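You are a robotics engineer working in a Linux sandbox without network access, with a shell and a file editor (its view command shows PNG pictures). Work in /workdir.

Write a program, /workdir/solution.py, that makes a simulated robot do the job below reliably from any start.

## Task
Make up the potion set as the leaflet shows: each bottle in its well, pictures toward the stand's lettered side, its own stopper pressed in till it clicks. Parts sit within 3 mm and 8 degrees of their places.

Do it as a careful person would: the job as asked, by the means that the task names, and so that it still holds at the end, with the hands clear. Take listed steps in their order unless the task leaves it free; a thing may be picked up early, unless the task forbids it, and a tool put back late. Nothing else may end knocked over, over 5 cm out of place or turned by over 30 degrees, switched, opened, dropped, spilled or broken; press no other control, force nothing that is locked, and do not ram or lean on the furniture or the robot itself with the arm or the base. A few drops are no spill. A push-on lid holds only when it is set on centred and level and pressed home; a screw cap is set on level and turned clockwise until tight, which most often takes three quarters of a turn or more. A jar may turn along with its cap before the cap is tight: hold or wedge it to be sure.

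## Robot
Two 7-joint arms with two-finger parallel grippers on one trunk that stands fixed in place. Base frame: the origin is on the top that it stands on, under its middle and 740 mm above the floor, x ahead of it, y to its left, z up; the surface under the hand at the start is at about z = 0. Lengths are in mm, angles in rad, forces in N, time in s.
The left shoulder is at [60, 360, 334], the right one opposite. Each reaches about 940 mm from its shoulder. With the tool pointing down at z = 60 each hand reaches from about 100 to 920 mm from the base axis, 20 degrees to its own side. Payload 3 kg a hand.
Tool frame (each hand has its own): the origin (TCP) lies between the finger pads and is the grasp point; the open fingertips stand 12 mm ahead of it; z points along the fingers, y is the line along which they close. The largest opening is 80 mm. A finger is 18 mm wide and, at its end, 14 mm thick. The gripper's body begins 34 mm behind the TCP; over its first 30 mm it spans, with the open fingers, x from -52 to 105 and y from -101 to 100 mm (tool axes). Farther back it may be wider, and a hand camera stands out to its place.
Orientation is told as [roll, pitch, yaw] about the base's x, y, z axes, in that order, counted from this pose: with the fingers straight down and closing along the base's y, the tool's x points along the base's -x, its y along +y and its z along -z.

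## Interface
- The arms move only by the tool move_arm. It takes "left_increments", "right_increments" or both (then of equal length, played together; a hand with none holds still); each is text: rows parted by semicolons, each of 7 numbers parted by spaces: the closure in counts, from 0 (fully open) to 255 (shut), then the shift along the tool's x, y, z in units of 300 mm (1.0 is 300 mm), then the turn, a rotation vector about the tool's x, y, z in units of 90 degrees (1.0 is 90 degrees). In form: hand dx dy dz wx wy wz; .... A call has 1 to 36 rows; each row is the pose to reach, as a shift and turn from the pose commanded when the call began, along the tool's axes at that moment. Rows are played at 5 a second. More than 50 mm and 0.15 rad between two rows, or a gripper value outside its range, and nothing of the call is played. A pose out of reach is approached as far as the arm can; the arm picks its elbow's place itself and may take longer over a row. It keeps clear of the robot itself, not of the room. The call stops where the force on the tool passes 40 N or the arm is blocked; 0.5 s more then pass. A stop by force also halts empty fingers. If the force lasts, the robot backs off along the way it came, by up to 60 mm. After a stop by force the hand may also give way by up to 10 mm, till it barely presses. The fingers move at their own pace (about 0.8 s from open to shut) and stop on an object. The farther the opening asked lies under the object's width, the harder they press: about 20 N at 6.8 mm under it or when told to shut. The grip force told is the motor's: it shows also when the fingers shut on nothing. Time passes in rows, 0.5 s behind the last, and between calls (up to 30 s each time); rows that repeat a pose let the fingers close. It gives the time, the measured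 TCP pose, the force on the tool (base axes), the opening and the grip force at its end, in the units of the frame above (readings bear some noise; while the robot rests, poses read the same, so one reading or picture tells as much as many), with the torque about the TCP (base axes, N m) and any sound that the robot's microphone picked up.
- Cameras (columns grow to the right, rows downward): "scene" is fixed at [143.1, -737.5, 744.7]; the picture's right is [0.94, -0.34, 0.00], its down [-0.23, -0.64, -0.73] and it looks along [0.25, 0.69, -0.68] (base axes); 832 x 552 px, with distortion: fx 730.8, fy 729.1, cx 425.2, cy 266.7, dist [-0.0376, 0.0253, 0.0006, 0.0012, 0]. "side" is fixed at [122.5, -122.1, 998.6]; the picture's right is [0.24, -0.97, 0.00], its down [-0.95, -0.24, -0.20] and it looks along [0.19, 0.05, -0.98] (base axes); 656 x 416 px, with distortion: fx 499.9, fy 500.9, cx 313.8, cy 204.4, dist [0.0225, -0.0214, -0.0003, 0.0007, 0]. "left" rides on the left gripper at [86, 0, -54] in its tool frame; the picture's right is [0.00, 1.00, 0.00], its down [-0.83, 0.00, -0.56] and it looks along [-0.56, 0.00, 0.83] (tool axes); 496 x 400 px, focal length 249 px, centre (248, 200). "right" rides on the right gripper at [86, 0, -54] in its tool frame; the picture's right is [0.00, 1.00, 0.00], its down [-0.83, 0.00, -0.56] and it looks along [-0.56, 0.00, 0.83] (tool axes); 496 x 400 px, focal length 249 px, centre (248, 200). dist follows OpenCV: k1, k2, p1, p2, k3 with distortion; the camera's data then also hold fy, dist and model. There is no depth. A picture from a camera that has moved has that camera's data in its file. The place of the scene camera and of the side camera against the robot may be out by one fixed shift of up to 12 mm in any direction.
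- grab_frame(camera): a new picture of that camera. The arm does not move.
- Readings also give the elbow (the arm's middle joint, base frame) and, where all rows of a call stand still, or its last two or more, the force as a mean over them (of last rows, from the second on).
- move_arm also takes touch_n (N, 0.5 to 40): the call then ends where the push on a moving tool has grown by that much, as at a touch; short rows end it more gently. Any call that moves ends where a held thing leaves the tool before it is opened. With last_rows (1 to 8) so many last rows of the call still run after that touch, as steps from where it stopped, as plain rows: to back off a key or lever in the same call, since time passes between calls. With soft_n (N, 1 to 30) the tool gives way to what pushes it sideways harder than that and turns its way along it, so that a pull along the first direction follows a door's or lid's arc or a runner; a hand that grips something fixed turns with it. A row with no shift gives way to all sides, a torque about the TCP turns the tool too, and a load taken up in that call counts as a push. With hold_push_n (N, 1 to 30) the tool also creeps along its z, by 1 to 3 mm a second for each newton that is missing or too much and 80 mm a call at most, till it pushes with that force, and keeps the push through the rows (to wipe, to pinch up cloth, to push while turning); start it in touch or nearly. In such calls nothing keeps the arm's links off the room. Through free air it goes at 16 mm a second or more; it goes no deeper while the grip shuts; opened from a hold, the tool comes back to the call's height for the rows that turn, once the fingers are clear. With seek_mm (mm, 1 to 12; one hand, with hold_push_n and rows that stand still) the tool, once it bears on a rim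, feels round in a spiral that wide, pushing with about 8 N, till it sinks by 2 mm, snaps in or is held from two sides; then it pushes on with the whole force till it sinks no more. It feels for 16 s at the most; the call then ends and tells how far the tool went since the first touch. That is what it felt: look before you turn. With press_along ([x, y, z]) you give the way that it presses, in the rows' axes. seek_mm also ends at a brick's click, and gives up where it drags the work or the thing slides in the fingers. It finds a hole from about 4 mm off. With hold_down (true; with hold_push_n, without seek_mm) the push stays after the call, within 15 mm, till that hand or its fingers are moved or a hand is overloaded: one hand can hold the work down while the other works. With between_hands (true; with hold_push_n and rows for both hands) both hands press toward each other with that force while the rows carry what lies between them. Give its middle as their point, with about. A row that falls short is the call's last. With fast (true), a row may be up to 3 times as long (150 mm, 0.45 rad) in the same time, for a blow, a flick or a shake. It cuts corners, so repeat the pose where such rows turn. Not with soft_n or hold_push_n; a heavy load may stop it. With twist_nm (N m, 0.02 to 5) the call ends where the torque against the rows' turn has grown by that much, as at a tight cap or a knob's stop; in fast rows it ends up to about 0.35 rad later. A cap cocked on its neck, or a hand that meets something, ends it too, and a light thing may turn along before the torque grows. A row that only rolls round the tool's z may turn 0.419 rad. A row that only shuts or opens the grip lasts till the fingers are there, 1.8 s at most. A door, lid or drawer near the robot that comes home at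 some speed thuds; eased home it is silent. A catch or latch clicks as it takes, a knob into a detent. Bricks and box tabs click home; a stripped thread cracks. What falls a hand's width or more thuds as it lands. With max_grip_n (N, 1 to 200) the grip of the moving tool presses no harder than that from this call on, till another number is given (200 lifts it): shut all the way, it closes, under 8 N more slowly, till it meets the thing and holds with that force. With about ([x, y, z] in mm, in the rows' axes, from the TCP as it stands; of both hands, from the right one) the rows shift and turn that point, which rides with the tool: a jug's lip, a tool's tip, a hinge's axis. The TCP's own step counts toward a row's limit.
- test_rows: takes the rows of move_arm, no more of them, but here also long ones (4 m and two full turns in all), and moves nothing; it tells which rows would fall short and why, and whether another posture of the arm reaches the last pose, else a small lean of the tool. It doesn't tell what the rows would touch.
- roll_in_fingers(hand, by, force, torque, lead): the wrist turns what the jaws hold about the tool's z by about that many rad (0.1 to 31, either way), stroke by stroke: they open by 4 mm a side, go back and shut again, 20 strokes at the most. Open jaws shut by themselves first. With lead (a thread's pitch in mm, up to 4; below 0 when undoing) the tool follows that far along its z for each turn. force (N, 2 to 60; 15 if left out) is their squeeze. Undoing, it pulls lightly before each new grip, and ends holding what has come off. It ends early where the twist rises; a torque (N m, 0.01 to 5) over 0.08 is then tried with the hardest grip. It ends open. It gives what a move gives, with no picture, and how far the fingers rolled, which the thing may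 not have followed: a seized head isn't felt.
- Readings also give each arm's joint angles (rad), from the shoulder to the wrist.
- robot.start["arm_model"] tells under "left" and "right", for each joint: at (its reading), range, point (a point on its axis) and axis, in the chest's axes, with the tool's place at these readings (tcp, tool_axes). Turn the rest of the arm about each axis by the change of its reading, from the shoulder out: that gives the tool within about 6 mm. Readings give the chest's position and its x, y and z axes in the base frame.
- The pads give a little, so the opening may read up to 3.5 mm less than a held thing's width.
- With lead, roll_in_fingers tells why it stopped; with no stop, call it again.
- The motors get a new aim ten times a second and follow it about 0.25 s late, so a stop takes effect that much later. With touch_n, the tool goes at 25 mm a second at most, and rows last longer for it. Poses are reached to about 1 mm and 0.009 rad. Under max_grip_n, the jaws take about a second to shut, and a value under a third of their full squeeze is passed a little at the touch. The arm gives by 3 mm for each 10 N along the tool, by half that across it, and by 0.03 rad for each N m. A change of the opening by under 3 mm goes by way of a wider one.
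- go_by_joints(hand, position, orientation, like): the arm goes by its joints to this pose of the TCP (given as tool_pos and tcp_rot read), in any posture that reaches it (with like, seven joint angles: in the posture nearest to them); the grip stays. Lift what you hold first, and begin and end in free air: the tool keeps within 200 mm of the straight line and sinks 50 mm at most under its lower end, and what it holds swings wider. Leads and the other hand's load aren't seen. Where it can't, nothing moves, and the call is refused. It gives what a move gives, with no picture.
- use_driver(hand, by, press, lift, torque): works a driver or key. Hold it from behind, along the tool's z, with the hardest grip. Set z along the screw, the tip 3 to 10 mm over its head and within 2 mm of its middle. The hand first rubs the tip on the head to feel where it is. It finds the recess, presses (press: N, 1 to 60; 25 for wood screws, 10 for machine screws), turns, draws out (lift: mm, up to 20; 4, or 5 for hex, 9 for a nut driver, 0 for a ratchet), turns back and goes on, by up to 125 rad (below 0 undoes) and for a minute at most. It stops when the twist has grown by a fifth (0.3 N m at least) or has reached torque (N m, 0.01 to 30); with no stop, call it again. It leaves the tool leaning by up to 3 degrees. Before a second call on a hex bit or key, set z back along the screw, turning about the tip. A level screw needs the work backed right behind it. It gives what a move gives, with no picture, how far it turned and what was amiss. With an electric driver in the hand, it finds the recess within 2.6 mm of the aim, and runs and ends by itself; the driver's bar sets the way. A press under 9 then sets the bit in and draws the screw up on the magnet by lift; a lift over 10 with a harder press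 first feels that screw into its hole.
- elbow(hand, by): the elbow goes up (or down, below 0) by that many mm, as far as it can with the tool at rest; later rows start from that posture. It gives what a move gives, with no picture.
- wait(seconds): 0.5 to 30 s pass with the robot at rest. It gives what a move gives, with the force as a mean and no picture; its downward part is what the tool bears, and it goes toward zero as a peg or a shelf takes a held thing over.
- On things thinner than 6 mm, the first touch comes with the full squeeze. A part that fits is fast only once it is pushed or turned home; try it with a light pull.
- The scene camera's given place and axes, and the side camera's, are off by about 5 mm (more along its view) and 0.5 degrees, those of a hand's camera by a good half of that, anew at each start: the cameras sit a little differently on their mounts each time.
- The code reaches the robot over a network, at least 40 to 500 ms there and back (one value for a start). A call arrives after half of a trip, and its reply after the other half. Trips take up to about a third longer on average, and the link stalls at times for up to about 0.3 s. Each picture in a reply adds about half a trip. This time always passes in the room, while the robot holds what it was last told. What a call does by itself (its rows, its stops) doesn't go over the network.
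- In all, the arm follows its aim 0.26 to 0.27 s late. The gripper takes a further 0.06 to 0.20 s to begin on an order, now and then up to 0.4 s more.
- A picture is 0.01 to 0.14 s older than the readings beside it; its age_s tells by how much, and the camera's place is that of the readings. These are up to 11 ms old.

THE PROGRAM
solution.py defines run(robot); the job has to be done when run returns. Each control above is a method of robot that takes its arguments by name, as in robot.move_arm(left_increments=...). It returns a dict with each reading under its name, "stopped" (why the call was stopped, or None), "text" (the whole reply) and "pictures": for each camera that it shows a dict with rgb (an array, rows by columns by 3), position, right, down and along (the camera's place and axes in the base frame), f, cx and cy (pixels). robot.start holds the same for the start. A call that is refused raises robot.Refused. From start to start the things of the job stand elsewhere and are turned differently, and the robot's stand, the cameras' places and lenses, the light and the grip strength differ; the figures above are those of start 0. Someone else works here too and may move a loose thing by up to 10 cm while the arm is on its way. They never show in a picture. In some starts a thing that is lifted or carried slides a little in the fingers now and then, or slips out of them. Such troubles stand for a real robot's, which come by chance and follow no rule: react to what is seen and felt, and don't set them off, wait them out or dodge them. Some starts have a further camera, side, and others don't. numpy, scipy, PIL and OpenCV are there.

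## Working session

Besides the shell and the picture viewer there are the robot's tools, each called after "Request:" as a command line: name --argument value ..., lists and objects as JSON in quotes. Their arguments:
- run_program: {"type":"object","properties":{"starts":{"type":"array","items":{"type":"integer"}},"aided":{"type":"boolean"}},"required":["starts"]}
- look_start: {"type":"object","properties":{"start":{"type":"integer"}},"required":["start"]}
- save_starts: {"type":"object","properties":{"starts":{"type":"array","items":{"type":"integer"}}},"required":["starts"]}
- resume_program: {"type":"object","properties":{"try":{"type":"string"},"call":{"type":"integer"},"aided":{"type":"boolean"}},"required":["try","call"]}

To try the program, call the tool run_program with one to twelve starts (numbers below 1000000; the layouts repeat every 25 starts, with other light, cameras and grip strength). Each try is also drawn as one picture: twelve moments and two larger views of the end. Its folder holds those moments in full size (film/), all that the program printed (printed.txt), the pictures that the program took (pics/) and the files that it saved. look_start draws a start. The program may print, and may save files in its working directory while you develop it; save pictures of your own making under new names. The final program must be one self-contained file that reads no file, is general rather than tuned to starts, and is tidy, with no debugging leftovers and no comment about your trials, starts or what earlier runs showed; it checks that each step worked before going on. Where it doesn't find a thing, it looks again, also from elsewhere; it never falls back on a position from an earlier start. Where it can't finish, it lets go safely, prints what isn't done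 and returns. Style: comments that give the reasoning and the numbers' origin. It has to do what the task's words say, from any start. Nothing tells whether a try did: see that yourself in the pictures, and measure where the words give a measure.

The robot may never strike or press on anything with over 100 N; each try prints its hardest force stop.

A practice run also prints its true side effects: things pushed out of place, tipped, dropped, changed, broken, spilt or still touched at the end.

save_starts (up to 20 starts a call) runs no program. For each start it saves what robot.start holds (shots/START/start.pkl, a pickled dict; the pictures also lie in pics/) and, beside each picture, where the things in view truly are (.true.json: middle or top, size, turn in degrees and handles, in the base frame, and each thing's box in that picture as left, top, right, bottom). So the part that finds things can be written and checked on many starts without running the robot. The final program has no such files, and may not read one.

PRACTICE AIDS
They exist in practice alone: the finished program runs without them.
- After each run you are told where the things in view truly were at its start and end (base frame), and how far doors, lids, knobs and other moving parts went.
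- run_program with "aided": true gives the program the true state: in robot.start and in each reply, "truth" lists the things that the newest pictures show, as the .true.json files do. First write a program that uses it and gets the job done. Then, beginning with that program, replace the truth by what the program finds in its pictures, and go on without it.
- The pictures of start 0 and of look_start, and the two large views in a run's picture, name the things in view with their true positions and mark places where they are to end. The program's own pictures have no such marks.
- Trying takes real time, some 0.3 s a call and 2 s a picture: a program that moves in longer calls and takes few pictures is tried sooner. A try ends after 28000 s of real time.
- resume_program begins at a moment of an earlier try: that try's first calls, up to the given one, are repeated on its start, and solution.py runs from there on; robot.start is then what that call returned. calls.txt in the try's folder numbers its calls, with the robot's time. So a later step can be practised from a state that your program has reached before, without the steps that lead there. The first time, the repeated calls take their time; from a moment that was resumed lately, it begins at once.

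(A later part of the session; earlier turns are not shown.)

```bash
cd /workdir; ls; wc -l src/*.py; cat build.sh; cat wrap.py; cat runs/013_start0/trace.txt | head -300
```

```text
build.sh
dev.py
exp1.py
geo.py
mont.py
pics
plotall.py
replay.py
runs
shots
solution.py
src
start0
t1.py
t10.py
t11.py
t12.py
t13.py
t14.py
t15.py
t16.py
t17.py
t18.py
t19.py
t2.py
t20.py
t3.py
t4.py
t5.py
t6.py
t7.py
t8.py
t9.py
t_col.py
t_stand.py
v
v_log.py
wrap.py
xlib.py
xlib2.py
  172 src/a_shapes.py
  256 src/b_view.py
  251 src/c_parts.py
   91 src/d_room.py
  236 src/e_arm.py
  121 src/f_plan.py
  114 src/g_table.py
  426 src/h_job.py
 1667 total
#!/bin/bash
cd /workdir; cat src/[a-z]_*.py > solution.py; [ "$1" = final ] || cat wrap.py >> solution.py; python3 -c "import ast;ast.parse(open('solution.py').read())" && wc -l solution.py


# ===== development wrapper (not part of the final program) =====
import pickle, time, traceback, sys
np.set_printoptions(precision=2, suppress=True, linewidth=220)
_LOG, _TRACE = [], []
def _t(*a): _TRACE.append('[%d] ' % len(_LOG) + ' '.join(str(x) for x in a))
def _p(P): return '%s yaw %.1f tilt %.1f' % (P[:3, 3], np.degrees(heading(P[:, 0])), np.degrees(tilt_of(P))) if P is not None else None
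class _Rec:
    def __init__(s, r): s.r, s.start, s.Refused = r, r.start, r.Refused
    def __getattr__(s, name):
        def call(**kw):
            try: rep = getattr(s.r, name)(**kw)
            except s.Refused as e:
                _LOG.append((name, kw, str(e))); _t('REFUSED', name, e); raise
            keep = dict(rep)
            keep['pictures'] = {c: dict(p, rgb=cv2.imencode('.png', np.asarray(p['rgb']))[1]) for c, p in rep.get('pictures', {}).items()}
            _LOG.append((name, kw, keep))
            if name == 'move_arm':
                h = [k for k in kw if 'incr' in k][0].split('_')[0]
                extra = [l for l in rep['text'].split('\n') if not l.startswith(('left_', 'right_', 'chest', 't:')) and 'joints allow' not in l]
                _t('  move', h, kw[h + '_increments'].count(';') + 1, {k: v for k, v in kw.items() if 'incr' not in k}, 't', rep['t'], rep[h + '_tool_pos'], rep[h + '_tcp_rot'], 'F', rep[h + '_wrist_force'], 'w', rep[h + '_gripper_width'], rep[h + '_grip_force'], 'elb', round(rep[h + '_elbow'][2]), 'j3', rep[h + '_joint angles'][2], extra or '')
            elif name == 'go_by_joints': _t('  joints', np.array(kw['like']), rep[kw['hand'] + '_joint angles'], 't', rep['t'], rep['stopped'])
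            elif name == 'test_rows' and 'fall short' in rep['text']: _t('  test', rep['text'][:300].replace('\n', ' '))
            return rep
        return call
def _spy(owner, name, show):
    old = owner[name] if isinstance(owner, dict) else getattr(owner, name)
    def new(*a, **k):
        r = old(*a, **k); m = show(r, *a, **k)
        if m: _t(name, m)
        return r
    owner.__setitem__(name, new) if isinstance(owner, dict) else setattr(owner, name, new)
def _enter(owner, name):
    old = getattr(owner, name)
    def new(s, *a, **k):
        _t('>>', name, *[getattr(x, 'name', getattr(x, 'side', '')) for x in a]); return old(s, *a, **k)
    setattr(owner, name, new)
_G = globals()
_spy(_G, 'fit_stand', lambda r, v, *a, **k: '%d views %s agree %d share %.2f' % (len(v), _p(r[0]), r[1], r[2]) if sys._getframe(2).f_code.co_name not in ('find_stand', '<listcomp>') else None)
_spy(_G, 'search_part', lambda r, v, kind, *a, **k: '%s %s score %.2f' % (kind.name, _p(r[0]), r[1]))
_spy(_G, 'fit_part', lambda r, v, kind, *a, **k: '%s %s%s support %.2f' % (kind.name, 'HELD ' if k.get('held') else '', _p(r[0]), r[1]) if len(v) < 3 else None)
_spy(_G, 'likeness', lambda r, v, *a: '%.2f' % r if sys._getframe(2).f_code.co_name not in ('search_part', '<genexpr>') else None)
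_spy(_G, 'label_evidence', lambda r, v, kind, *a: '%s best %.0f ev %.2f seen %.2f %s' % (kind.name, np.degrees(r[0][r[1].argmax()]), r[1].max(), r[2][r[1].argmax()], (r[1], r[2]) if kind.flats else ''))
_spy(Job, 'approach', lambda r, s, kind: '%s %s cost %.1f final %s width %s height %s lean %.0f goal %s' % (kind.name, r.arm.side, r.cost, r.final, r.grasp.width, r.grasp.height, np.degrees(np.arcsin(r.grasp.tool[2, 0])), _p(r.goal)))
_spy(Job, 'in_hand', lambda r, s, *a: 'belief %s' % _p(s.held))
_spy(Arm, 'slide', lambda r, s, goal, *a, **k: 'to %s miss %s' % (goal[:3, 3], (s.pose[:3, 3] - goal[:3, 3])))
_spy(Arm, 'look', lambda r, s: '%s tool %s cam-reading %s' % (s.side, r.tool[:3, 3], r.tool[:3, 3] - s.pose[:3, 3]))
for _n in ('survey', 'calibrate', 'find_label', 'take', 'place', 'find', 'back_off', 'inspect', 'release', 'press', 'insert'):
    if hasattr(Job, _n): _enter(Job, _n)
_oinit = Setback.__init__
def _sinit(s, *a): _oinit(s, *a); _t('SETBACK', *a)
Setback.__init__ = _sinit
_run = run
def run(robot):
    t0 = time.time()
    try: _run(_Rec(robot))
    except Exception: print(traceback.format_exc()[-300:]); _t(traceback.format_exc())
    start = dict(robot.start, pictures={})
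    pickle.dump((start, _LOG), open('log.pkl', 'wb')); open('trace.txt', 'w').write('\n'.join(_TRACE) + '\n')
    print('calls', len(_LOG), 'real %.0f s' % (time.time() - t0))
[1]   move left 2 {} t 1.6 [589.8, 63.5, 370.1] [0.0, 0.0, 0.0] F [-0.1, -0.1, 0.5] w 80.0 0.0 elb 635 j3 0.105 
[1] slide to [589.8  63.3 370. ] miss [0.  0.2 0.1]
[2]   move right 4 {} t 3.2 [514.4, -376.1, 369.7] [0.0, -0.002, 0.0] F [-0.3, -0.7, 0.0] w 80.0 0.1 elb 661 j3 0.017 
[2] slide to [ 514.7 -376.6  370. ] miss [-0.3  0.5 -0.3]
[4]   move right 10 {} t 6.3 [290.2, -461.3, 370.7] [0.002, 0.004, 0.799] F [1.1, 0.8, 0.2] w 80.0 0.1 elb 555 j3 -0.26 
[4] >> survey
[6]   move left 11 {} t 9.6 [386.6, 270.5, 325.9] [0.0, 0.0, 0.0] F [0.4, -0.7, 0.0] w 80.0 0.0 elb 634 j3 -0.021 
[7] look left tool [386.3  270.84 326.2 ] cam-reading [-0.3   0.34  0.3 ]
[9]   move left 9 {} t 12.9 [385.6, 69.4, 326.1] [0.0, 0.0, 0.0] F [-0.2, 0.6, 0.1] w 80.0 0.1 elb 660 j3 0.274 
[10] look left tool [385.59  70.01 326.28] cam-reading [-0.01  0.61  0.18]
[12]   move left 8 {} t 16.0 [301.2, 29.7, 247.5] [-0.002, 0.599, -0.002] F [0.1, 0.4, -0.3] w 80.0 0.2 elb 654 j3 0.26 
[13] look left tool [301.49  30.58 247.87] cam-reading [0.29 0.88 0.37]
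[15]   move left 9 {} t 19.3 [300.5, 230.0, 247.3] [0.003, 0.602, 0.003] F [-0.2, 0.4, 0.0] w 80.0 0.0 elb 657 j3 0.054 
[16] look left tool [300.35 230.72 247.48] cam-reading [-0.15  0.72  0.18]
[18]   move left 13 {} t 23.5 [380.5, 410.9, 369.2] [0.0, -0.002, -1.199] F [-0.4, 0.7, -0.4] w 80.0 0.1 elb 607 j3 -0.41 
[20]   move right 9 {} t 26.4 [386.5, -328.5, 325.9] [0.005, 0.0, -0.002] F [0.1, -0.6, 0.5] w 80.0 0.0 elb 627 j3 0.148 
[21] look right tool [ 387.13 -328.11  325.86] cam-reading [ 0.63  0.39 -0.04]
[23]   move right 8 {} t 29.5 [386.0, -130.3, 325.0] [-0.005, 0.0, 0.002] F [-0.7, 0.6, 0.6] w 80.0 0.1 elb 648 j3 0.478 
[24] look right tool [ 386.62 -129.9   325.12] cam-reading [0.62 0.4  0.12]
[26]   move right 8 {} t 32.6 [299.7, -100.0, 247.7] [0.004, 0.602, 0.005] F [0.0, 0.2, 0.7] w 80.0 0.0 elb 659 j3 0.473 
[27] look right tool [300.55 -99.34 247.72] cam-reading [0.85 0.66 0.02]
[29]   move right 9 {} t 35.9 [301.1, -299.5, 247.4] [-0.004, 0.595, 0.0] F [0.7, 0.1, -0.4] w 80.0 0.0 elb 654 j3 0.243 
[30] look right tool [ 302.07 -298.96  247.15] cam-reading [ 0.97  0.54 -0.25]
[30] >> calibrate right 
[32]   move right 9 {} t 43.1 [383.8, -122.6, 173.4] [0.005, 0.122, 0.346] F [0.7, 0.1, -0.2] w 80.0 0.2 elb 656 j3 0.511 
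[33] look right tool [ 384.27 -122.17  173.72] cam-reading [0.47 0.43 0.32]
[35]   move right 20 {} t 48.8 [443.1, -51.6, 153.4] [0.005, -0.367, 2.703] F [0.8, -0.2, 0.6] w 80.0 0.1 elb 625 j3 0.463 
[36] look right tool [443.68 -51.2  153.32] cam-reading [ 0.58  0.4  -0.08]
[38]   move right 14 {} t 53.4 [322.5, -12.7, 153.8] [0.002, -0.365, -2.004] F [0.2, -0.1, -0.6] w 80.0 0.0 elb 631 j3 0.682 
[39] look right tool [323.16 -12.26 153.67] cam-reading [ 0.66  0.44 -0.13]
[39] fit_stand 7 views [366.66 -96.38   0.  ] yaw -90.0 tilt 0.0 agree 848 share 0.95
[39] fit_stand 11 views [366.66 -96.38   0.  ] yaw -90.0 tilt 0.0 agree 1188 share 0.96
[39] search_part six-sided bottle [204.73 -16.77  -0.  ] yaw 50.2 tilt 0.0 score 0.61
[39] search_part round bottle [ 294.3  -103.75   -0.  ] yaw -0.0 tilt 0.0 score 0.70
[39] search_part oval bottle [ 300.57 -305.72   -0.  ] yaw 117.0 tilt 0.0 score 0.74
[39] search_part square bottle [ 454.56 -149.86   -0.  ] yaw 37.0 tilt 0.0 score 0.69
[39] search_part crystal stopper [ 162.66 -226.64   -0.  ] yaw 4.3 tilt 0.0 score 0.50
[39] search_part toadstool stopper [169.35  64.51  -0.  ] yaw 0.0 tilt 0.0 score 0.37
[39] search_part eyeball stopper [520.57 -26.62  -0.  ] yaw -0.0 tilt 0.0 score 0.33
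[39] search_part pumpkin stopper [229.88  78.44  -0.  ] yaw 0.0 tilt 0.0 score 0.61
[39] >> find_label six-sided bottle
[39] label_evidence six-sided bottle best 180 ev 0.00 seen 0.00 (array([-1.33,  0.  ,  0.  , -0.73, -1.2 , -1.76]), array([1.33, 0.  , 0.  , 0.73, 1.2 , 1.76]))
[41]   move right 33 {} t 76.9 [153.7, 26.2, 143.5] [0.0, -0.368, 0.433] F [-0.3, -0.4, -0.3] w 80.0 0.1 elb 626 j3 1.491 
[42] look right tool [154.02  26.68 143.44] cam-reading [ 0.32  0.48 -0.06]
[42] fit_part six-sided bottle [203.83 -17.15  -0.  ] yaw 51.6 tilt 0.0 support 0.92
[42] likeness 0.59
[42] label_evidence six-sided bottle best 180 ev 0.62 seen 0.75 (array([-1.29,  0.62, -1.  , -0.73, -1.18, -1.79]), array([1.29, 0.75, 1.  , 0.73, 1.18, 1.79]))
[44]   move right 13 {} t 83.0 [359.7, -110.3, 240.1] [0.0, 0.002, 0.698] F [-0.5, -0.1, 0.5] w 80.0 0.1 elb 657 j3 0.463 
[45]   joints [ 0.68 -0.34  0.02  2.69  0.01  0.79 -0.01] [0.653, -0.34, 0.044, 2.695, 0.017, 0.791, -0.014] t 84.7 None
[47]   move right 23 {} t 90.5 [204.8, -17.3, 99.6] [-0.003, -0.174, 3.001] F [0.2, 0.2, 0.2] w 42.0 0.1 elb 647 j3 -0.122 
[47] approach six-sided bottle right cost 0.9 final True width 32 height 41 lean -10 goal [366.65 -12.38   4.  ] yaw -90.0 tilt 0.0
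[47] >> take six-sided bottle 
[48] look right tool [205.24 -16.73  99.39] cam-reading [ 0.44  0.57 -0.21]
[48] fit_part six-sided bottle [204.54 -16.89  -0.  ] yaw -129.1 tilt 0.0 support 0.83
[48] likeness 0.63
[49]   move right 2 {'touch_n': 4.0} t 92.2 [204.6, -17.9, 92.5] [-0.004, -0.175, 2.987] F [-1.0, 0.1, 0.5] w 42.0 0.2 elb 643 j3 -0.113 
[49] slide to [205.23 -17.    91.94] miss [-0.63 -0.9   0.56]
[50] look right tool [204.93 -17.54  92.34] cam-reading [ 0.33  0.36 -0.16]
[50] fit_part six-sided bottle [204.21 -16.76  -0.  ] yaw -128.9 tilt 0.0 support 0.85
[50] likeness 0.62
[51]   move right 9 {'touch_n': 4.0} t 95.3 [203.8, -17.3, 60.1] [0.007, -0.178, 2.985] F [0.5, -0.7, 0.5] w 42.0 0.0 elb 631 j3 -0.063 
[51] slide to [204.9  -16.86  59.94] miss [-1.1  -0.44  0.16]
[52] look right tool [204.71 -16.87  60.12] cam-reading [0.91 0.43 0.02]
[52] fit_part six-sided bottle [204.34 -16.94  -0.  ] yaw -128.6 tilt 0.0 support 0.81
[52] likeness 0.65
[53]   move right 4 {'touch_n': 4.0} t 97.4 [204.4, -17.0, 45.8] [-0.003, -0.176, 2.993] F [-0.9, -0.5, -0.4] w 42.0 0.0 elb 623 j3 -0.068 
[53] slide to [205.03 -17.05  44.94] miss [-0.63  0.05  0.86]
[54] look right tool [205.   -16.84  45.79] cam-reading [ 0.6   0.16 -0.01]
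[54] fit_part six-sided bottle [204.06 -16.84  -0.  ] yaw -129.4 tilt 0.0 support 0.67
[54] likeness 0.64
[55]   move right 2 {} t 99.4 [204.5, -17.2, 45.1] [-0.003, -0.176, 2.993] F [0.0, -0.4, -0.1] w 31.4 19.8 elb 619 j3 -0.066 
[56]   move right 3 {} t 100.8 [204.6, -16.7, 65.7] [-0.003, -0.174, 2.993] F [0.0, -0.1, -0.7] w 31.4 19.8 elb 634 j3 -0.11 
[56] slide to [204.5 -17.2  65.1] miss [0.1 0.5 0.6]
[56] >> place six-sided bottle 
[58]   move right 15 {} t 104.9 [367.8, -12.1, 79.6] [0.009, -0.174, -2.628] F [-0.2, 1.2, -1.4] w 31.4 20.2 elb 608 j3 -0.248 
[59] look right tool [368.1  -11.73  79.5 ] cam-reading [ 0.3   0.37 -0.1 ]
[59] fit_part six-sided bottle HELD [ 7.   -0.07 44.06] yaw 119.4 tilt 170.4 support 0.92
[59] in_hand belief [ 7.04 -0.   45.26] yaw 119.6 tilt 170.0
[59] fit_stand 1 views [366.39 -96.54   0.  ] yaw -89.9 tilt 0.0 agree 124 share 1.00
[60]   move right 2 {'touch_n': 4.0} t 106.7 [366.3, -13.0, 74.7] [-0.005, -0.173, -2.609] F [-0.4, 0.4, -0.6] w 31.4 20.2 elb 609 j3 -0.234 
[60] slide to [367.09 -12.08  74.79] miss [-0.79 -0.92 -0.09]
[61] look right tool [366.63 -12.48  74.92] cam-reading [0.33 0.52 0.22]
[61] fit_part six-sided bottle HELD [ 6.98 -0.06 44.  ] yaw 119.4 tilt 170.5 support 0.94
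[61] in_hand belief [ 7.04 -0.   45.26] yaw 119.6 tilt 170.0
[61] fit_stand 1 views [366.18 -96.69   0.  ] yaw -90.0 tilt 0.0 agree 119 share 0.98
[62]   move right 2 {'touch_n': 4.0} t 108.4 [366.3, -12.6, 70.8] [0.0, -0.18, -2.62] F [-0.1, 0.4, 0.5] w 31.4 19.8 elb 606 j3 -0.234 
[62] slide to [366.94 -12.22  70.79] miss [-0.64 -0.38  0.01]
[63] look right tool [366.51 -12.46  70.92] cam-reading [0.21 0.14 0.12]
[63] fit_part six-sided bottle HELD [ 6.9  -0.06 44.04] yaw 119.3 tilt 170.4 support 0.93
[63] in_hand belief [ 7.04 -0.   45.26] yaw 119.6 tilt 170.0
[63] fit_stand 1 views [366.18 -96.6    0.  ] yaw -90.0 tilt 0.0 agree 118 share 0.98
[64]   move right 1 {'touch_n': 4.0} t 109.9 [367.5, -12.4, 67.7] [0.0, -0.18, -2.618] F [-0.7, -0.3, -0.3] w 31.4 20.0 elb 604 j3 -0.23 
[64] slide to [366.91 -12.13  68.29] miss [ 0.59 -0.27 -0.59]
[65]   move right 16 {'touch_n': 4.0} t 113.9 [367.5, -12.5, 48.5] [0.0, -0.18, -2.618] F [-0.2, -0.8, 0.8] w 31.4 20.0 elb 594 j3 -0.237 ["stopped in row 16 (right hand): the force on the tool changed by as much as was asked; the commanded pose now lies on the row's line, as far along as the tool got"]
[65] slide to [367.5  -12.4   44.78] miss [ 0.   -0.1   3.72]
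[65] >> release six-sided bottle  
[66]   move right 2 {} t 115.5 [367.5, -12.5, 48.4] [0.0, -0.18, -2.618] F [-0.1, -0.6, 0.1] w 41.5 0.1 elb 594 j3 -0.237 
[67]   move right 6 {} t 117.5 [367.1, -13.0, 104.0] [0.0, -0.176, -2.62] F [0.0, 0.0, 0.8] w 41.5 0.0 elb 618 j3 -0.269 
[67] slide to [367.5 -12.5 103.4] miss [-0.4 -0.5  0.6]
[68] look right tool [367.52 -12.42 103.93] cam-reading [ 0.42  0.58 -0.07]
[68] fit_part six-sided bottle [366.17 -12.64   3.16] yaw -89.9 tilt 0.2 support 0.85
[68] likeness 0.53
[68] >> find_label round bottle
[68] label_evidence round bottle best 312 ev 0.13 seen 0.24 
[70]   move right 35 {} t 127.0 [256.1, -49.3, 142.1] [0.002, -0.365, 0.175] F [-0.2, 0.2, -0.9] w 41.5 0.1 elb 637 j3 1.295 
[71] look right tool [256.27 -48.94 141.9 ] cam-reading [ 0.17  0.36 -0.2 ]
[71] fit_part round bottle [ 294.8  -104.11   -0.  ] yaw -0.0 tilt 0.0 support 0.59
[71] likeness 0.55
[71] label_evidence round bottle best 275 ev 0.80 seen 0.80 
[73]   move right 11 {} t 131.7 [359.3, -110.8, 239.4] [-0.002, -0.007, 0.7] F [-0.3, -0.8, -0.6] w 41.5 0.1 elb 655 j3 0.438 
[74]   joints [ 0.68 -0.34  0.02  2.69  0.01  0.79 -0.01] [0.656, -0.339, 0.04, 2.693, 0.019, 0.791, -0.016] t 133.3 None
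[76]   move right 11 {} t 136.6 [257.2, -50.1, 143.4] [0.002, -0.37, 0.176] F [1.3, 0.4, -0.3] w 41.5 0.1 elb 648 j3 0.986 
[77] look right tool [257.54 -49.2  143.49] cam-reading [0.34 0.9  0.09]
[77] fit_part round bottle [ 293.92 -103.63   -0.  ] yaw -0.0 tilt 0.0 support 0.62
< truncated lines 228-249 >
...upport 0.71
[86] likeness 0.66
[87]   move right 2 {} t 155.3 [294.0, -105.0, 44.9] [0.003, -0.173, 1.67] F [0.2, -0.2, -0.5] w 31.2 19.9 elb 599 j3 -2.442 
[88]   move right 3 {} t 156.7 [293.7, -104.9, 64.8] [0.003, -0.173, 1.67] F [-0.2, -0.5, -0.2] w 31.2 20.2 elb 609 j3 -2.187 
[88] slide to [ 294.  -105.    64.9] miss [-0.3  0.1 -0.1]
[88] >> place round bottle 
[90]   move right 12 {} t 161.2 [366.5, -69.0, 78.7] [0.0, -0.173, 1.576] F [0.0, -0.1, -0.9] w 31.2 19.4 elb 518 j3 -1.901 
[91] look right tool [367.02 -68.54  78.62] cam-reading [ 0.52  0.46 -0.08]
[91] fit_part round bottle HELD [ 4.21  0.07 47.96] yaw 0.0 tilt 172.0 support 0.42
[91] in_hand belief [ 7.28  0.   44.06] yaw -0.0 tilt 170.0
[91] fit_stand 1 views [366.85 -96.61   0.  ] yaw -90.1 tilt 0.0 agree 50 share 0.96
[92]   move right 2 {'touch_n': 4.0} t 162.9 [366.4, -69.5, 74.1] [0.0, -0.173, 1.567] F [0.1, 0.2, -0.8] w 31.2 20.1 elb 512 j3 -1.918 
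[92] slide to [366.91 -69.09  73.66] miss [-0.51 -0.41  0.44]
[93] look right tool [366.71 -69.14  73.93] cam-reading [ 0.31  0.36 -0.17]
[93] fit_part round bottle HELD [ 4.52  0.11 47.57] yaw 0.0 tilt 171.8 support 0.43
[93] in_hand belief [ 7.28  0.   44.06] yaw -0.0 tilt 170.0
[93] fit_stand 1 views [366.67 -96.63   0.  ] yaw -90.1 tilt 0.0 agree 48 share 0.96
[94]   move right 2 {'touch_n': 4.0} t 164.6 [366.2, -69.9, 68.9] [0.0, -0.173, 1.567] F [-0.7, 0.7, 0.2] w 31.2 20.3 elb 510 j3 -1.937 
[94] slide to [366.71 -69.11  69.66] miss [-0.51 -0.79 -0.76]
[95] look right tool [366.73 -69.24  69.13] cam-reading [0.53 0.66 0.23]
[95] fit_part round bottle HELD [ 4.49  0.22 48.09] yaw -0.0 tilt 171.8 support 0.45
[95] in_hand belief [ 7.28  0.   44.06] yaw -0.0 tilt 170.0
[95] fit_stand 1 views [366.81 -96.51   0.  ] yaw -90.2 tilt 0.0 agree 41 share 0.85
[96]   move right 1 {'touch_n': 4.0} t 166.2 [366.3, -70.0, 67.5] [-0.004, -0.18, 1.567] F [-0.1, -0.2, 0.3] w 31.2 20.4 elb 507 j3 -1.946 
[96] slide to [366.89 -68.99  67.16] miss [-0.59 -1.01  0.34]
[97]   move right 16 {'touch_n': 4.0} t 169.8 [366.0, -69.4, 48.8] [-0.004, -0.18, 1.567] F [1.4, 0.5, 0.8] w 31.2 19.9 elb 498 j3 -2.011 ["stopped in row 14 (right hand): the force on the tool changed by as much as was asked; the commanded pose now lies on the row's line, as far along as the tool got"]
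[97] slide to [366.3  -70.    43.65] miss [-0.3   0.6   5.15]
[97] >> release round bottle  
[98]   move right 2 {} t 171.2 [366.0, -69.4, 48.8] [-0.004, -0.18, 1.567] F [0.0, 0.3, -0.4] w 41.6 0.1 elb 498 j3 -2.011 
[99]   move right 6 {} t 173.2 [366.1, -69.9, 104.3] [-0.004, -0.18, 1.567] F [0.3, -0.6, 0.3] w 41.6 0.0 elb 527 j3 -1.801 
[99] slide to [366.  -69.4 103.8] miss [ 0.1 -0.5  0.5]
[100] look right tool [366.68 -69.64 103.97] cam-reading [ 0.58  0.26 -0.33]
[100] fit_part round bottle [366.75 -68.48   4.17] yaw -90.2 tilt 0.1 support 0.54
[100] likeness 0.68
[100] >> find_label oval bottle
[100] label_evidence oval bottle best 180 ev 0.00 seen 0.00 (array([ 0.  , -0.44]), array([0.  , 0.45]))
[102]   move right 14 {} t 178.3 [360.5, -109.4, 240.0] [0.0, 0.003, 0.702] F [0.2, -0.1, 0.2] w 41.6 0.0 elb 585 j3 -1.148 
[103]   joints [ 0.68 -0.34  0.02  2.69  0.01  0.79 -0.01] [0.66, -0.344, 0.037, 2.698, 0.014, 0.782, -0.019] t 181.2 None
[105]   move right 18 {} t 185.9 [394.4, -264.3, 183.0] [0.002, -0.372, 2.702] F [0.2, -0.4, 0.6] w 41.6 0.1 elb 654 j3 -0.806 
[106] look right tool [ 394.96 -263.77  183.1 ] cam-reading [0.56 0.53 0.1 ]
[106] fit_part oval bottle [ 300.68 -305.86   -0.  ] yaw 119.8 tilt 0.0 support 0.95
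[106] likeness 0.75
[106] label_evidence oval bottle best 180 ev 0.00 seen 0.00 (array([ 0.  , -1.43]), array([0.  , 1.43]))
[108]   move right 17 {} t 192.2 [290.1, -459.1, 370.8] [-0.003, 0.0, 0.799] F [-0.4, -0.6, 0.4] w 41.6 0.0 elb 555 j3 -0.246 
[108] >> calibrate left 
[110]   move left 19 {} t 197.4 [365.7, -95.9, 172.1] [0.002, 0.127, -2.354] F [-0.1, 0.1, -0.3] w 80.0 0.1 elb 621 j3 -0.047 
[111] look left tool [365.43 -95.27 172.31] cam-reading [-0.27  0.63  0.21]
[113]   move left 17 {} t 202.6 [325.1, -177.5, 154.8] [0.005, -0.368, 2.002] F [0.4, 0.4, -0.3] w 80.0 0.0 elb 553 j3 0.298 
[114] look left tool [ 325.15 -176.9   154.86] cam-reading [0.05 0.6  0.06]
[116]   move left 28 {} t 210.0 [278.2, -116.4, 155.0] [-0.005, -0.367, -0.696] F [-0.6, -0.4, 0.2] w 80.0 0.0 elb 625 j3 -0.841 
[117] look left tool [ 277.86 -115.42  155.21] cam-reading [-0.34  0.98  0.21]
[117] fit_stand 7 views [366.08 -96.12   0.  ] yaw -90.1 tilt 0.0 agree 312 share 0.99
[119]   move left 20 {} t 217.1 [379.1, 408.4, 372.1] [0.005, 0.005, -1.201] F [0.6, -0.3, -0.6] w 35.0 0.2 elb 512 j3 -0.785 
[120]   test right hand would fall short: row 4, 5, 6, 7, 8, 9, 10, 11, 12, 13 (row 4: the arm would meet the robot's body; short by 21.0 mm and 0.105 rad; another posture of the arm reaches the last pose)
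[121]   test right hand would fall short: row 4, 5, 6, 7, 8, 9, 10, 11, 12, 13 (row 4: the arm would meet the robot's body; short by 3.0 mm and 0.017 rad; another posture of the arm reaches the last pose)
[122]   test right hand would fall short: row 4, 5, 6, 7, 8, 9, 10, 11, 12, 13 (row 4: the arm would meet the robot's body; short by 15.0 mm and 0.087 rad; another posture of the arm reaches the last pose)
[123]   test right hand would fall short: row 5, 6, 7, 8, 9, 10, 11, 12, 13 (row 5: the arm would meet the robot's body; short by 14.0 mm and 0.087 rad; another posture of the arm reaches the last pose)
[125]   move right 4 {} t 220.6 [289.6, -460.2, 369.7] [-0.004, 0.0, 0.801] F [-0.2, -0.1, -0.9] w 35.4 0.1 elb 555 j3 -0.25 
[127]   move left 31 {} t 231.9 [301.9, -305.6, 128.1] [-0.004, -0.176, -1.312] F [1.4, -0.1, -0.3] w 30.0 0.0 elb 530 j3 -0.209 
[127] approach oval bottle left cost 6.0 final True width 20 height 68 lean -10 goal [ 366.74 -124.51    4.  ] yaw -90.2 tilt 0.0
[127] >> take oval bottle 
[128] look left tool [ 301.57 -304.9   128.26] cam-reading [-0.33  0.7   0.16]
[128] fit_part oval bottle [ 299.65 -305.37   -0.  ] yaw -59.3 tilt 0.0 support 0.88
[128] likeness 0.75
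[129]   move left 3 {'touch_n': 4.0} t 233.8 [299.6, -305.9, 118.2] [-0.003, -0.178, -1.293] F [0.7, -0.1, -0.3] w 30.0 0.2 elb 527 j3 -0.209 
[129] slide to [ 299.51 -304.87  117.95] miss [ 0.09 -1.03  0.25]
[130] look left tool [ 299.45 -304.92  117.91] cam-reading [-0.15  0.98 -0.29]
[130] fit_part oval bottle [ 299.83 -305.25   -0.  ] yaw -59.9 tilt 0.0 support 0.89
[130] likeness 0.75
[131]   move left 8 {'touch_n': 4.0} t 236.6 [299.9, -305.2, 85.0] [0.007, -0.173, -1.313] F [0.4, -0.6, -0.4] w 30.0 0.0 elb 511 j3 -0.215 
[131] slide to [ 299.7  -304.75   85.95] miss [ 0.2  -0.45 -0.95]
[132] look left tool [ 299.73 -304.52   85.04] cam-reading [-0.17  0.68  0.04]
[132] fit_part oval bottle [ 299.79 -305.36   -0.  ] yaw -59.8 tilt 0.0 support 0.84
[132] likeness 0.69
[133]   move left 4 {'touch_n': 4.0} t 238.7 [300.1, -306.0, 70.6] [-0.005, -0.174, -1.3] F [-0.4, 0.8, -0.2] w 30.0 0.1 elb 503 j3 -0.197 
[133] slide to [ 299.66 -304.86   70.95] miss [ 0.44 -1.14 -0.35]
[134] look left tool [ 299.7  -305.04   71.06] cam-reading [-0.4   0.96  0.46]
[134] fit_part oval bottle [ 299.63 -305.26   -0.  ] yaw -59.9 tilt 0.0 support 0.64
[134] likeness 0.67
[135]   move left 2 {} t 240.6 [299.8, -305.6, 70.8] [-0.005, -0.174, -1.3] F [0.5, -0.8, -0.8] w 19.5 20.7 elb 503 j3 -0.197 
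[136]   move left 3 {} t 242.0 [299.7, -305.8, 91.4] [-0.003, -0.174, -1.3] F [0.1, -0.6, -0.6] w 19.5 20.3 elb 514 j3 -0.206 
[136] slide to [ 299.8 -305.6   90.8] miss [-0.1 -0.2  0.6]
[136] >> place oval bottle 
[138]   move left 16 {} t 246.3 [367.0, -123.8, 105.4] [0.002, -0.176, -1.839] F [0.1, 0.8, -0.3] w 19.5 20.0 elb 591 j3 -0.026 
[139] look left tool [ 366.56 -123.12  105.67] cam-reading [-0.44  0.68  0.27]
[139] fit_part oval bottle HELD [10.94  0.62 70.46] yaw 164.9 tilt 170.5 support 0.71
[139] in_hand belief [12.15 -0.   70.01] yaw 164.8 tilt 170.0
[139] fit_stand 1 views [366.11 -96.22   0.  ] yaw -90.1 tilt 0.0 agree 33 share 0.87
[140]   move left 2 {'touch_n': 4.0} t 248.1 [367.5, -125.6, 99.0] [0.002, -0.176, -1.831] F [-0.2, 0.1, -0.5] w 19.5 21.1 elb 590 j3 -0.023 
[140] slide to [ 366.82 -124.42  100.06] miss [ 0.68 -1.18 -1.06]
[141] look left tool [ 367.14 -124.69   99.18] cam-reading [-0.36  0.91  0.18]
[141] fit_part oval bottle HELD [11.01  0.63 70.42] yaw 164.6 tilt 170.5 support 0.73
[141] in_hand belief [12.15 -0.   70.01] yaw 164.8 tilt 170.0
[141] fit_stand 1 views [366.12 -96.08   0.  ] yaw -90.1 tilt 0.0 agree 30 share 0.81
[142]   move left 1 {'touch_n': 4.0} t 249.6 [367.3, -125.4, 96.4] [0.002, -0.176, -1.831] F [0.5, -0.6, -0.4] w 19.5 19.6 elb 586 j3 -0.021 
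[142] slide to [ 366.84 -124.27   96.06] miss [ 0.46 -1.13  0.34]
[143] look left tool [ 367.13 -124.71   96.44] cam-reading [-0.17  0.69  0.04]
[143] fit_part oval bottle HELD [11.18  0.52 70.33] yaw 164.8 tilt 170.4 support 0.71
[143] in_hand belief [12.15 -0.   70.01] yaw 164.8 tilt 170.0
[143] fit_stand 1 views [366.01 -96.13   0.  ] yaw -90.1 tilt 0.0 agree 27 share 0.75
[144]   move left 1 {'touch_n': 4.0} t 251.1 [366.9, -124.9, 93.7] [0.0, -0.176, -1.84] F [0.8, -0.6, -0.1] w 19.5 19.7 elb 586 j3 -0.016 
[144] slide to [ 366.73 -124.33   93.56] miss [ 0.17 -0.57  0.14]
[145]   move left 16 {'touch_n': 4.0} t 254.8 [366.9, -124.8, 74.9] [0.002, -0.176, -1.84] F [0.8, 0.5, 0.9] w 19.5 19.8 elb 578 j3 0.002 ["stopped in row 15 (left hand): the force on the tool changed by as much as was asked; the commanded pose now lies on the row's line, as far along as the tool got"]
[145] slide to [ 366.9  -124.9    70.06] miss [0.   0.1  4.84]
[145] >> release oval bottle  
[146]   move left 2 {} t 256.2 [366.9, -124.8, 74.8] [0.002, -0.176, -1.84] F [-0.4, -0.5, 0.7] w 29.4 0.1 elb 578 j3 0.002 
[147]   move left 6 {} t 258.2 [367.2, -124.6, 129.8] [0.002, -0.176, -1.84] F [0.2, -1.0, -0.7] w 29.4 0.0 elb 602 j3 -0.024 
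[147] slide to [ 366.9 -124.8  129.8] miss [0.3 0.2 0. ]
[148] look left tool [ 367.02 -123.55  130.04] cam-reading [-0.18  1.05  0.24]
[148] fit_part oval bottle [ 367.01 -124.48    2.78] yaw -90.1 tilt 0.2 support 0.71
[148] likeness 0.63
[148] >> find_label square bottle
[148] label_evidence square bottle best 90 ev 0.00 seen 0.00 (array([ 0.  , -1.89, -0.89,  0.  ]), array([0.  , 1.89, 0.89, 0.  ]))
[150]   move left 23 {} t 265.5 [443.1, -215.1, 141.6] [0.001, -0.373, 2.532] F [-0.3, 1.1, 0.2] w 29.4 0.1 elb 462 j3 0.244 
[151] look left tool [ 443.17 -214.46  141.83] cam-reading [0.07 0.64 0.23]
[151] fit_part square bottle [ 453.64 -150.13   -0.  ] yaw 37.9 tilt 0.0 support 0.76
[151] likeness 0.59
[151] label_evidence square bottle best 360 ev 1.00 seen 1.00 (array([ 0.  , -1.89, -0.85,  1.  ]), array([0.  , 1.89, 0.85, 1.  ]))
[153]   move left 36 {} t 276.6 [454.4, -149.9, 151.2] [-0.002, 0.174, 0.66] F [-0.4, -0.1, -0.8] w 39.4 0.1 elb 557 j3 -0.545 
[154]   move left 5 {} t 278.4 [454.1, -148.8, 100.5] [-0.002, 0.173, 0.66] F [0.5, 0.0, -0.1] w 39.4 0.0 elb 534 j3 -0.49 
[154] approach square bottle left cost 1.8 final True width 30 height 41 lean 10 goal [ 365.88 -180.13    4.  ] yaw -90.1 tilt 0.0
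[154] >> take square bottle 
[155] look left tool [ 453.83 -148.42  100.98] cam-reading [-0.27  0.38  0.48]
[155] fit_part square bottle [ 453.32 -149.62   -0.  ] yaw 37.9 tilt 0.0 support 0.83
[155] likeness 0.71
[156]   move left 3 {'touch_n': 4.0} t 280.3 [454.7, -150.0, 92.0] [-0.002, 0.173, 0.66] F [0.1, -0.2, -0.1] w 39.4 0.0 elb 529 j3 -0.48 
[156] slide to [ 453.87 -149.19   91.94] miss [ 0.83 -0.81  0.06]
[157] look left tool [ 454.63 -149.12   92.08] cam-reading [-0.07  0.88  0.08]
[157] fit_part square bottle [ 453.38 -149.7    -0.  ] yaw 37.5 tilt 0.0 support 0.70
[157] likeness 0.72
[158]   move left 9 {'touch_n': 4.0} t 283.4 [453.4, -150.2, 59.5] [0.0, 0.173, 0.651] F [-0.4, 0.6, 0.6] w 39.4 0.1 elb 516 j3 -0.442 
[158] slide to [ 453.93 -149.27   59.94] miss [-0.53 -0.93 -0.44]
[159] look left tool [ 453.4  -149.57   60.2 ] cam-reading [-0.    0.63  0.7 ]
[159] fit_part square bottle [ 453.6  -149.64   -0.  ] yaw 37.6 tilt 0.0 support 0.72
[159] likeness 0.73
[160]   move left 4 {'touch_n': 4.0} t 285.5 [454.2, -149.7, 45.0] [0.0, 0.173, 0.658] F [0.9, 0.5, 0.4] w 39.4 0.0 elb 504 j3 -0.447 
[160] slide to [ 454.15 -149.22   44.94] miss [ 0.05 -0.48  0.06]
[161] look left tool [ 453.89 -148.88   45.38] cam-reading [-0.31  0.82  0.38]
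[161] fit_part square bottle [ 453.63 -149.39   -0.  ] yaw 37.5 tilt 0.0 support 0.77
[161] likeness 0.74
[162]   move left 2 {} t 287.4 [454.5, -149.9, 45.4] [0.004, 0.175, 0.658] F [0.1, 0.3, 2.2] w 29.6 19.5 elb 506 j3 -0.447 
[163]   move left 3 {} t 288.8 [454.2, -149.3, 64.2] [0.004, 0.176, 0.66] F [1.0, 0.5, -0.7] w 29.6 19.7 elb 517 j3 -0.463 
[163] slide to [ 454.5 -149.9   65.4] miss [-0.3  0.6 -1.2]
[163] >> place square bottle 
[165]   move left 29 {} t 295.9 [366.1, -181.2, 79.4] [0.002, 0.173, -1.569] F [0.1, -0.3, -0.6] w 29.6 19.8 elb 534 j3 -0.229 
[166] look left tool [ 366.03 -180.56   79.76] cam-reading [-0.07  0.64  0.36]
[166] fit_part square bottle HELD [-8.12 -0.22 45.25] yaw -179.4 tilt 169.5 support 0.69
[166] in_hand belief [-7.37  0.   44.78] yaw 180.0 tilt 170.0
[166] fit_stand 1 views [366.43 -96.58   0.  ] yaw -89.7 tilt 0.0 agree 22 share 0.69
[167]   move left 2 {'touch_n': 4.0} t 297.7 [367.1, -181.4, 74.1] [0.002, 0.173, -1.569] F [-0.4, -0.1, -0.1] w 29.6 20.4 elb 535 j3 -0.227 
[167] slide to [ 366.81 -181.1    74.38] miss [ 0.29 -0.3  -0.28]
[168] look left tool [ 366.72 -181.17   74.37] cam-reading [-0.38  0.23  0.27]
[168] fit_part square bottle HELD [-8.12 -0.11 44.56] yaw -179.2 tilt 169.3 support 0.67
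[168] in_hand belief [-7.37  0.   44.78] yaw 180.0 tilt 170.0
[168] fit_stand 1 views [366.36 -96.78   0.  ] yaw -89.8 tilt 0.0 agree 21 share 0.68
[169]   move left 1 {'touch_n': 4.0} t 299.2 [367.2, -181.6, 69.8] [0.002, 0.173, -1.569] F [-0.4, -0.1, -0.4] w 29.6 20.1 elb 529 j3 -0.223 
[169] slide to [ 366.62 -181.29   70.38] miss [ 0.58 -0.31 -0.58]
[170] look left tool [ 366.93 -181.16   70.06] cam-reading [-0.27  0.44  0.26]
[170] fit_part square bottle HELD [-8.1  -0.07 44.46] yaw -179.4 tilt 169.3 support 0.62
[170] in_hand belief [-7.37  0.   44.78] yaw 180.0 tilt 170.0
[170] fit_stand 1 views [366.47 -96.73   0.  ] yaw -89.6 tilt 0.0 agree 19 share 0.68
[171]   move left 1 {'touch_n': 4.0} t 300.7 [366.9, -182.4, 67.5] [-0.007, 0.175, -1.562] F [-0.7, 0.2, -0.7] w 29.6 20.0 elb 527 j3 -0.22 
[171] slide to [ 367.01 -181.25   67.88] miss [-0.11 -1.15 -0.38]
[172]   move left 16 {'touch_n': 4.0} t 304.5 [367.4, -182.5, 49.5] [-0.007, 0.176, -1.562] F [-0.2, 0.8, 0.5] w 29.6 20.0 elb 515 j3 -0.211 ["stopped in row 15 (left hand): the force on the tool changed by as much as was asked; the commanded pose now lies on the row's line, as far along as the tool got"]
[172] slide to [ 366.9  -182.4    44.37] miss [ 0.5  -0.1   5.13]
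```

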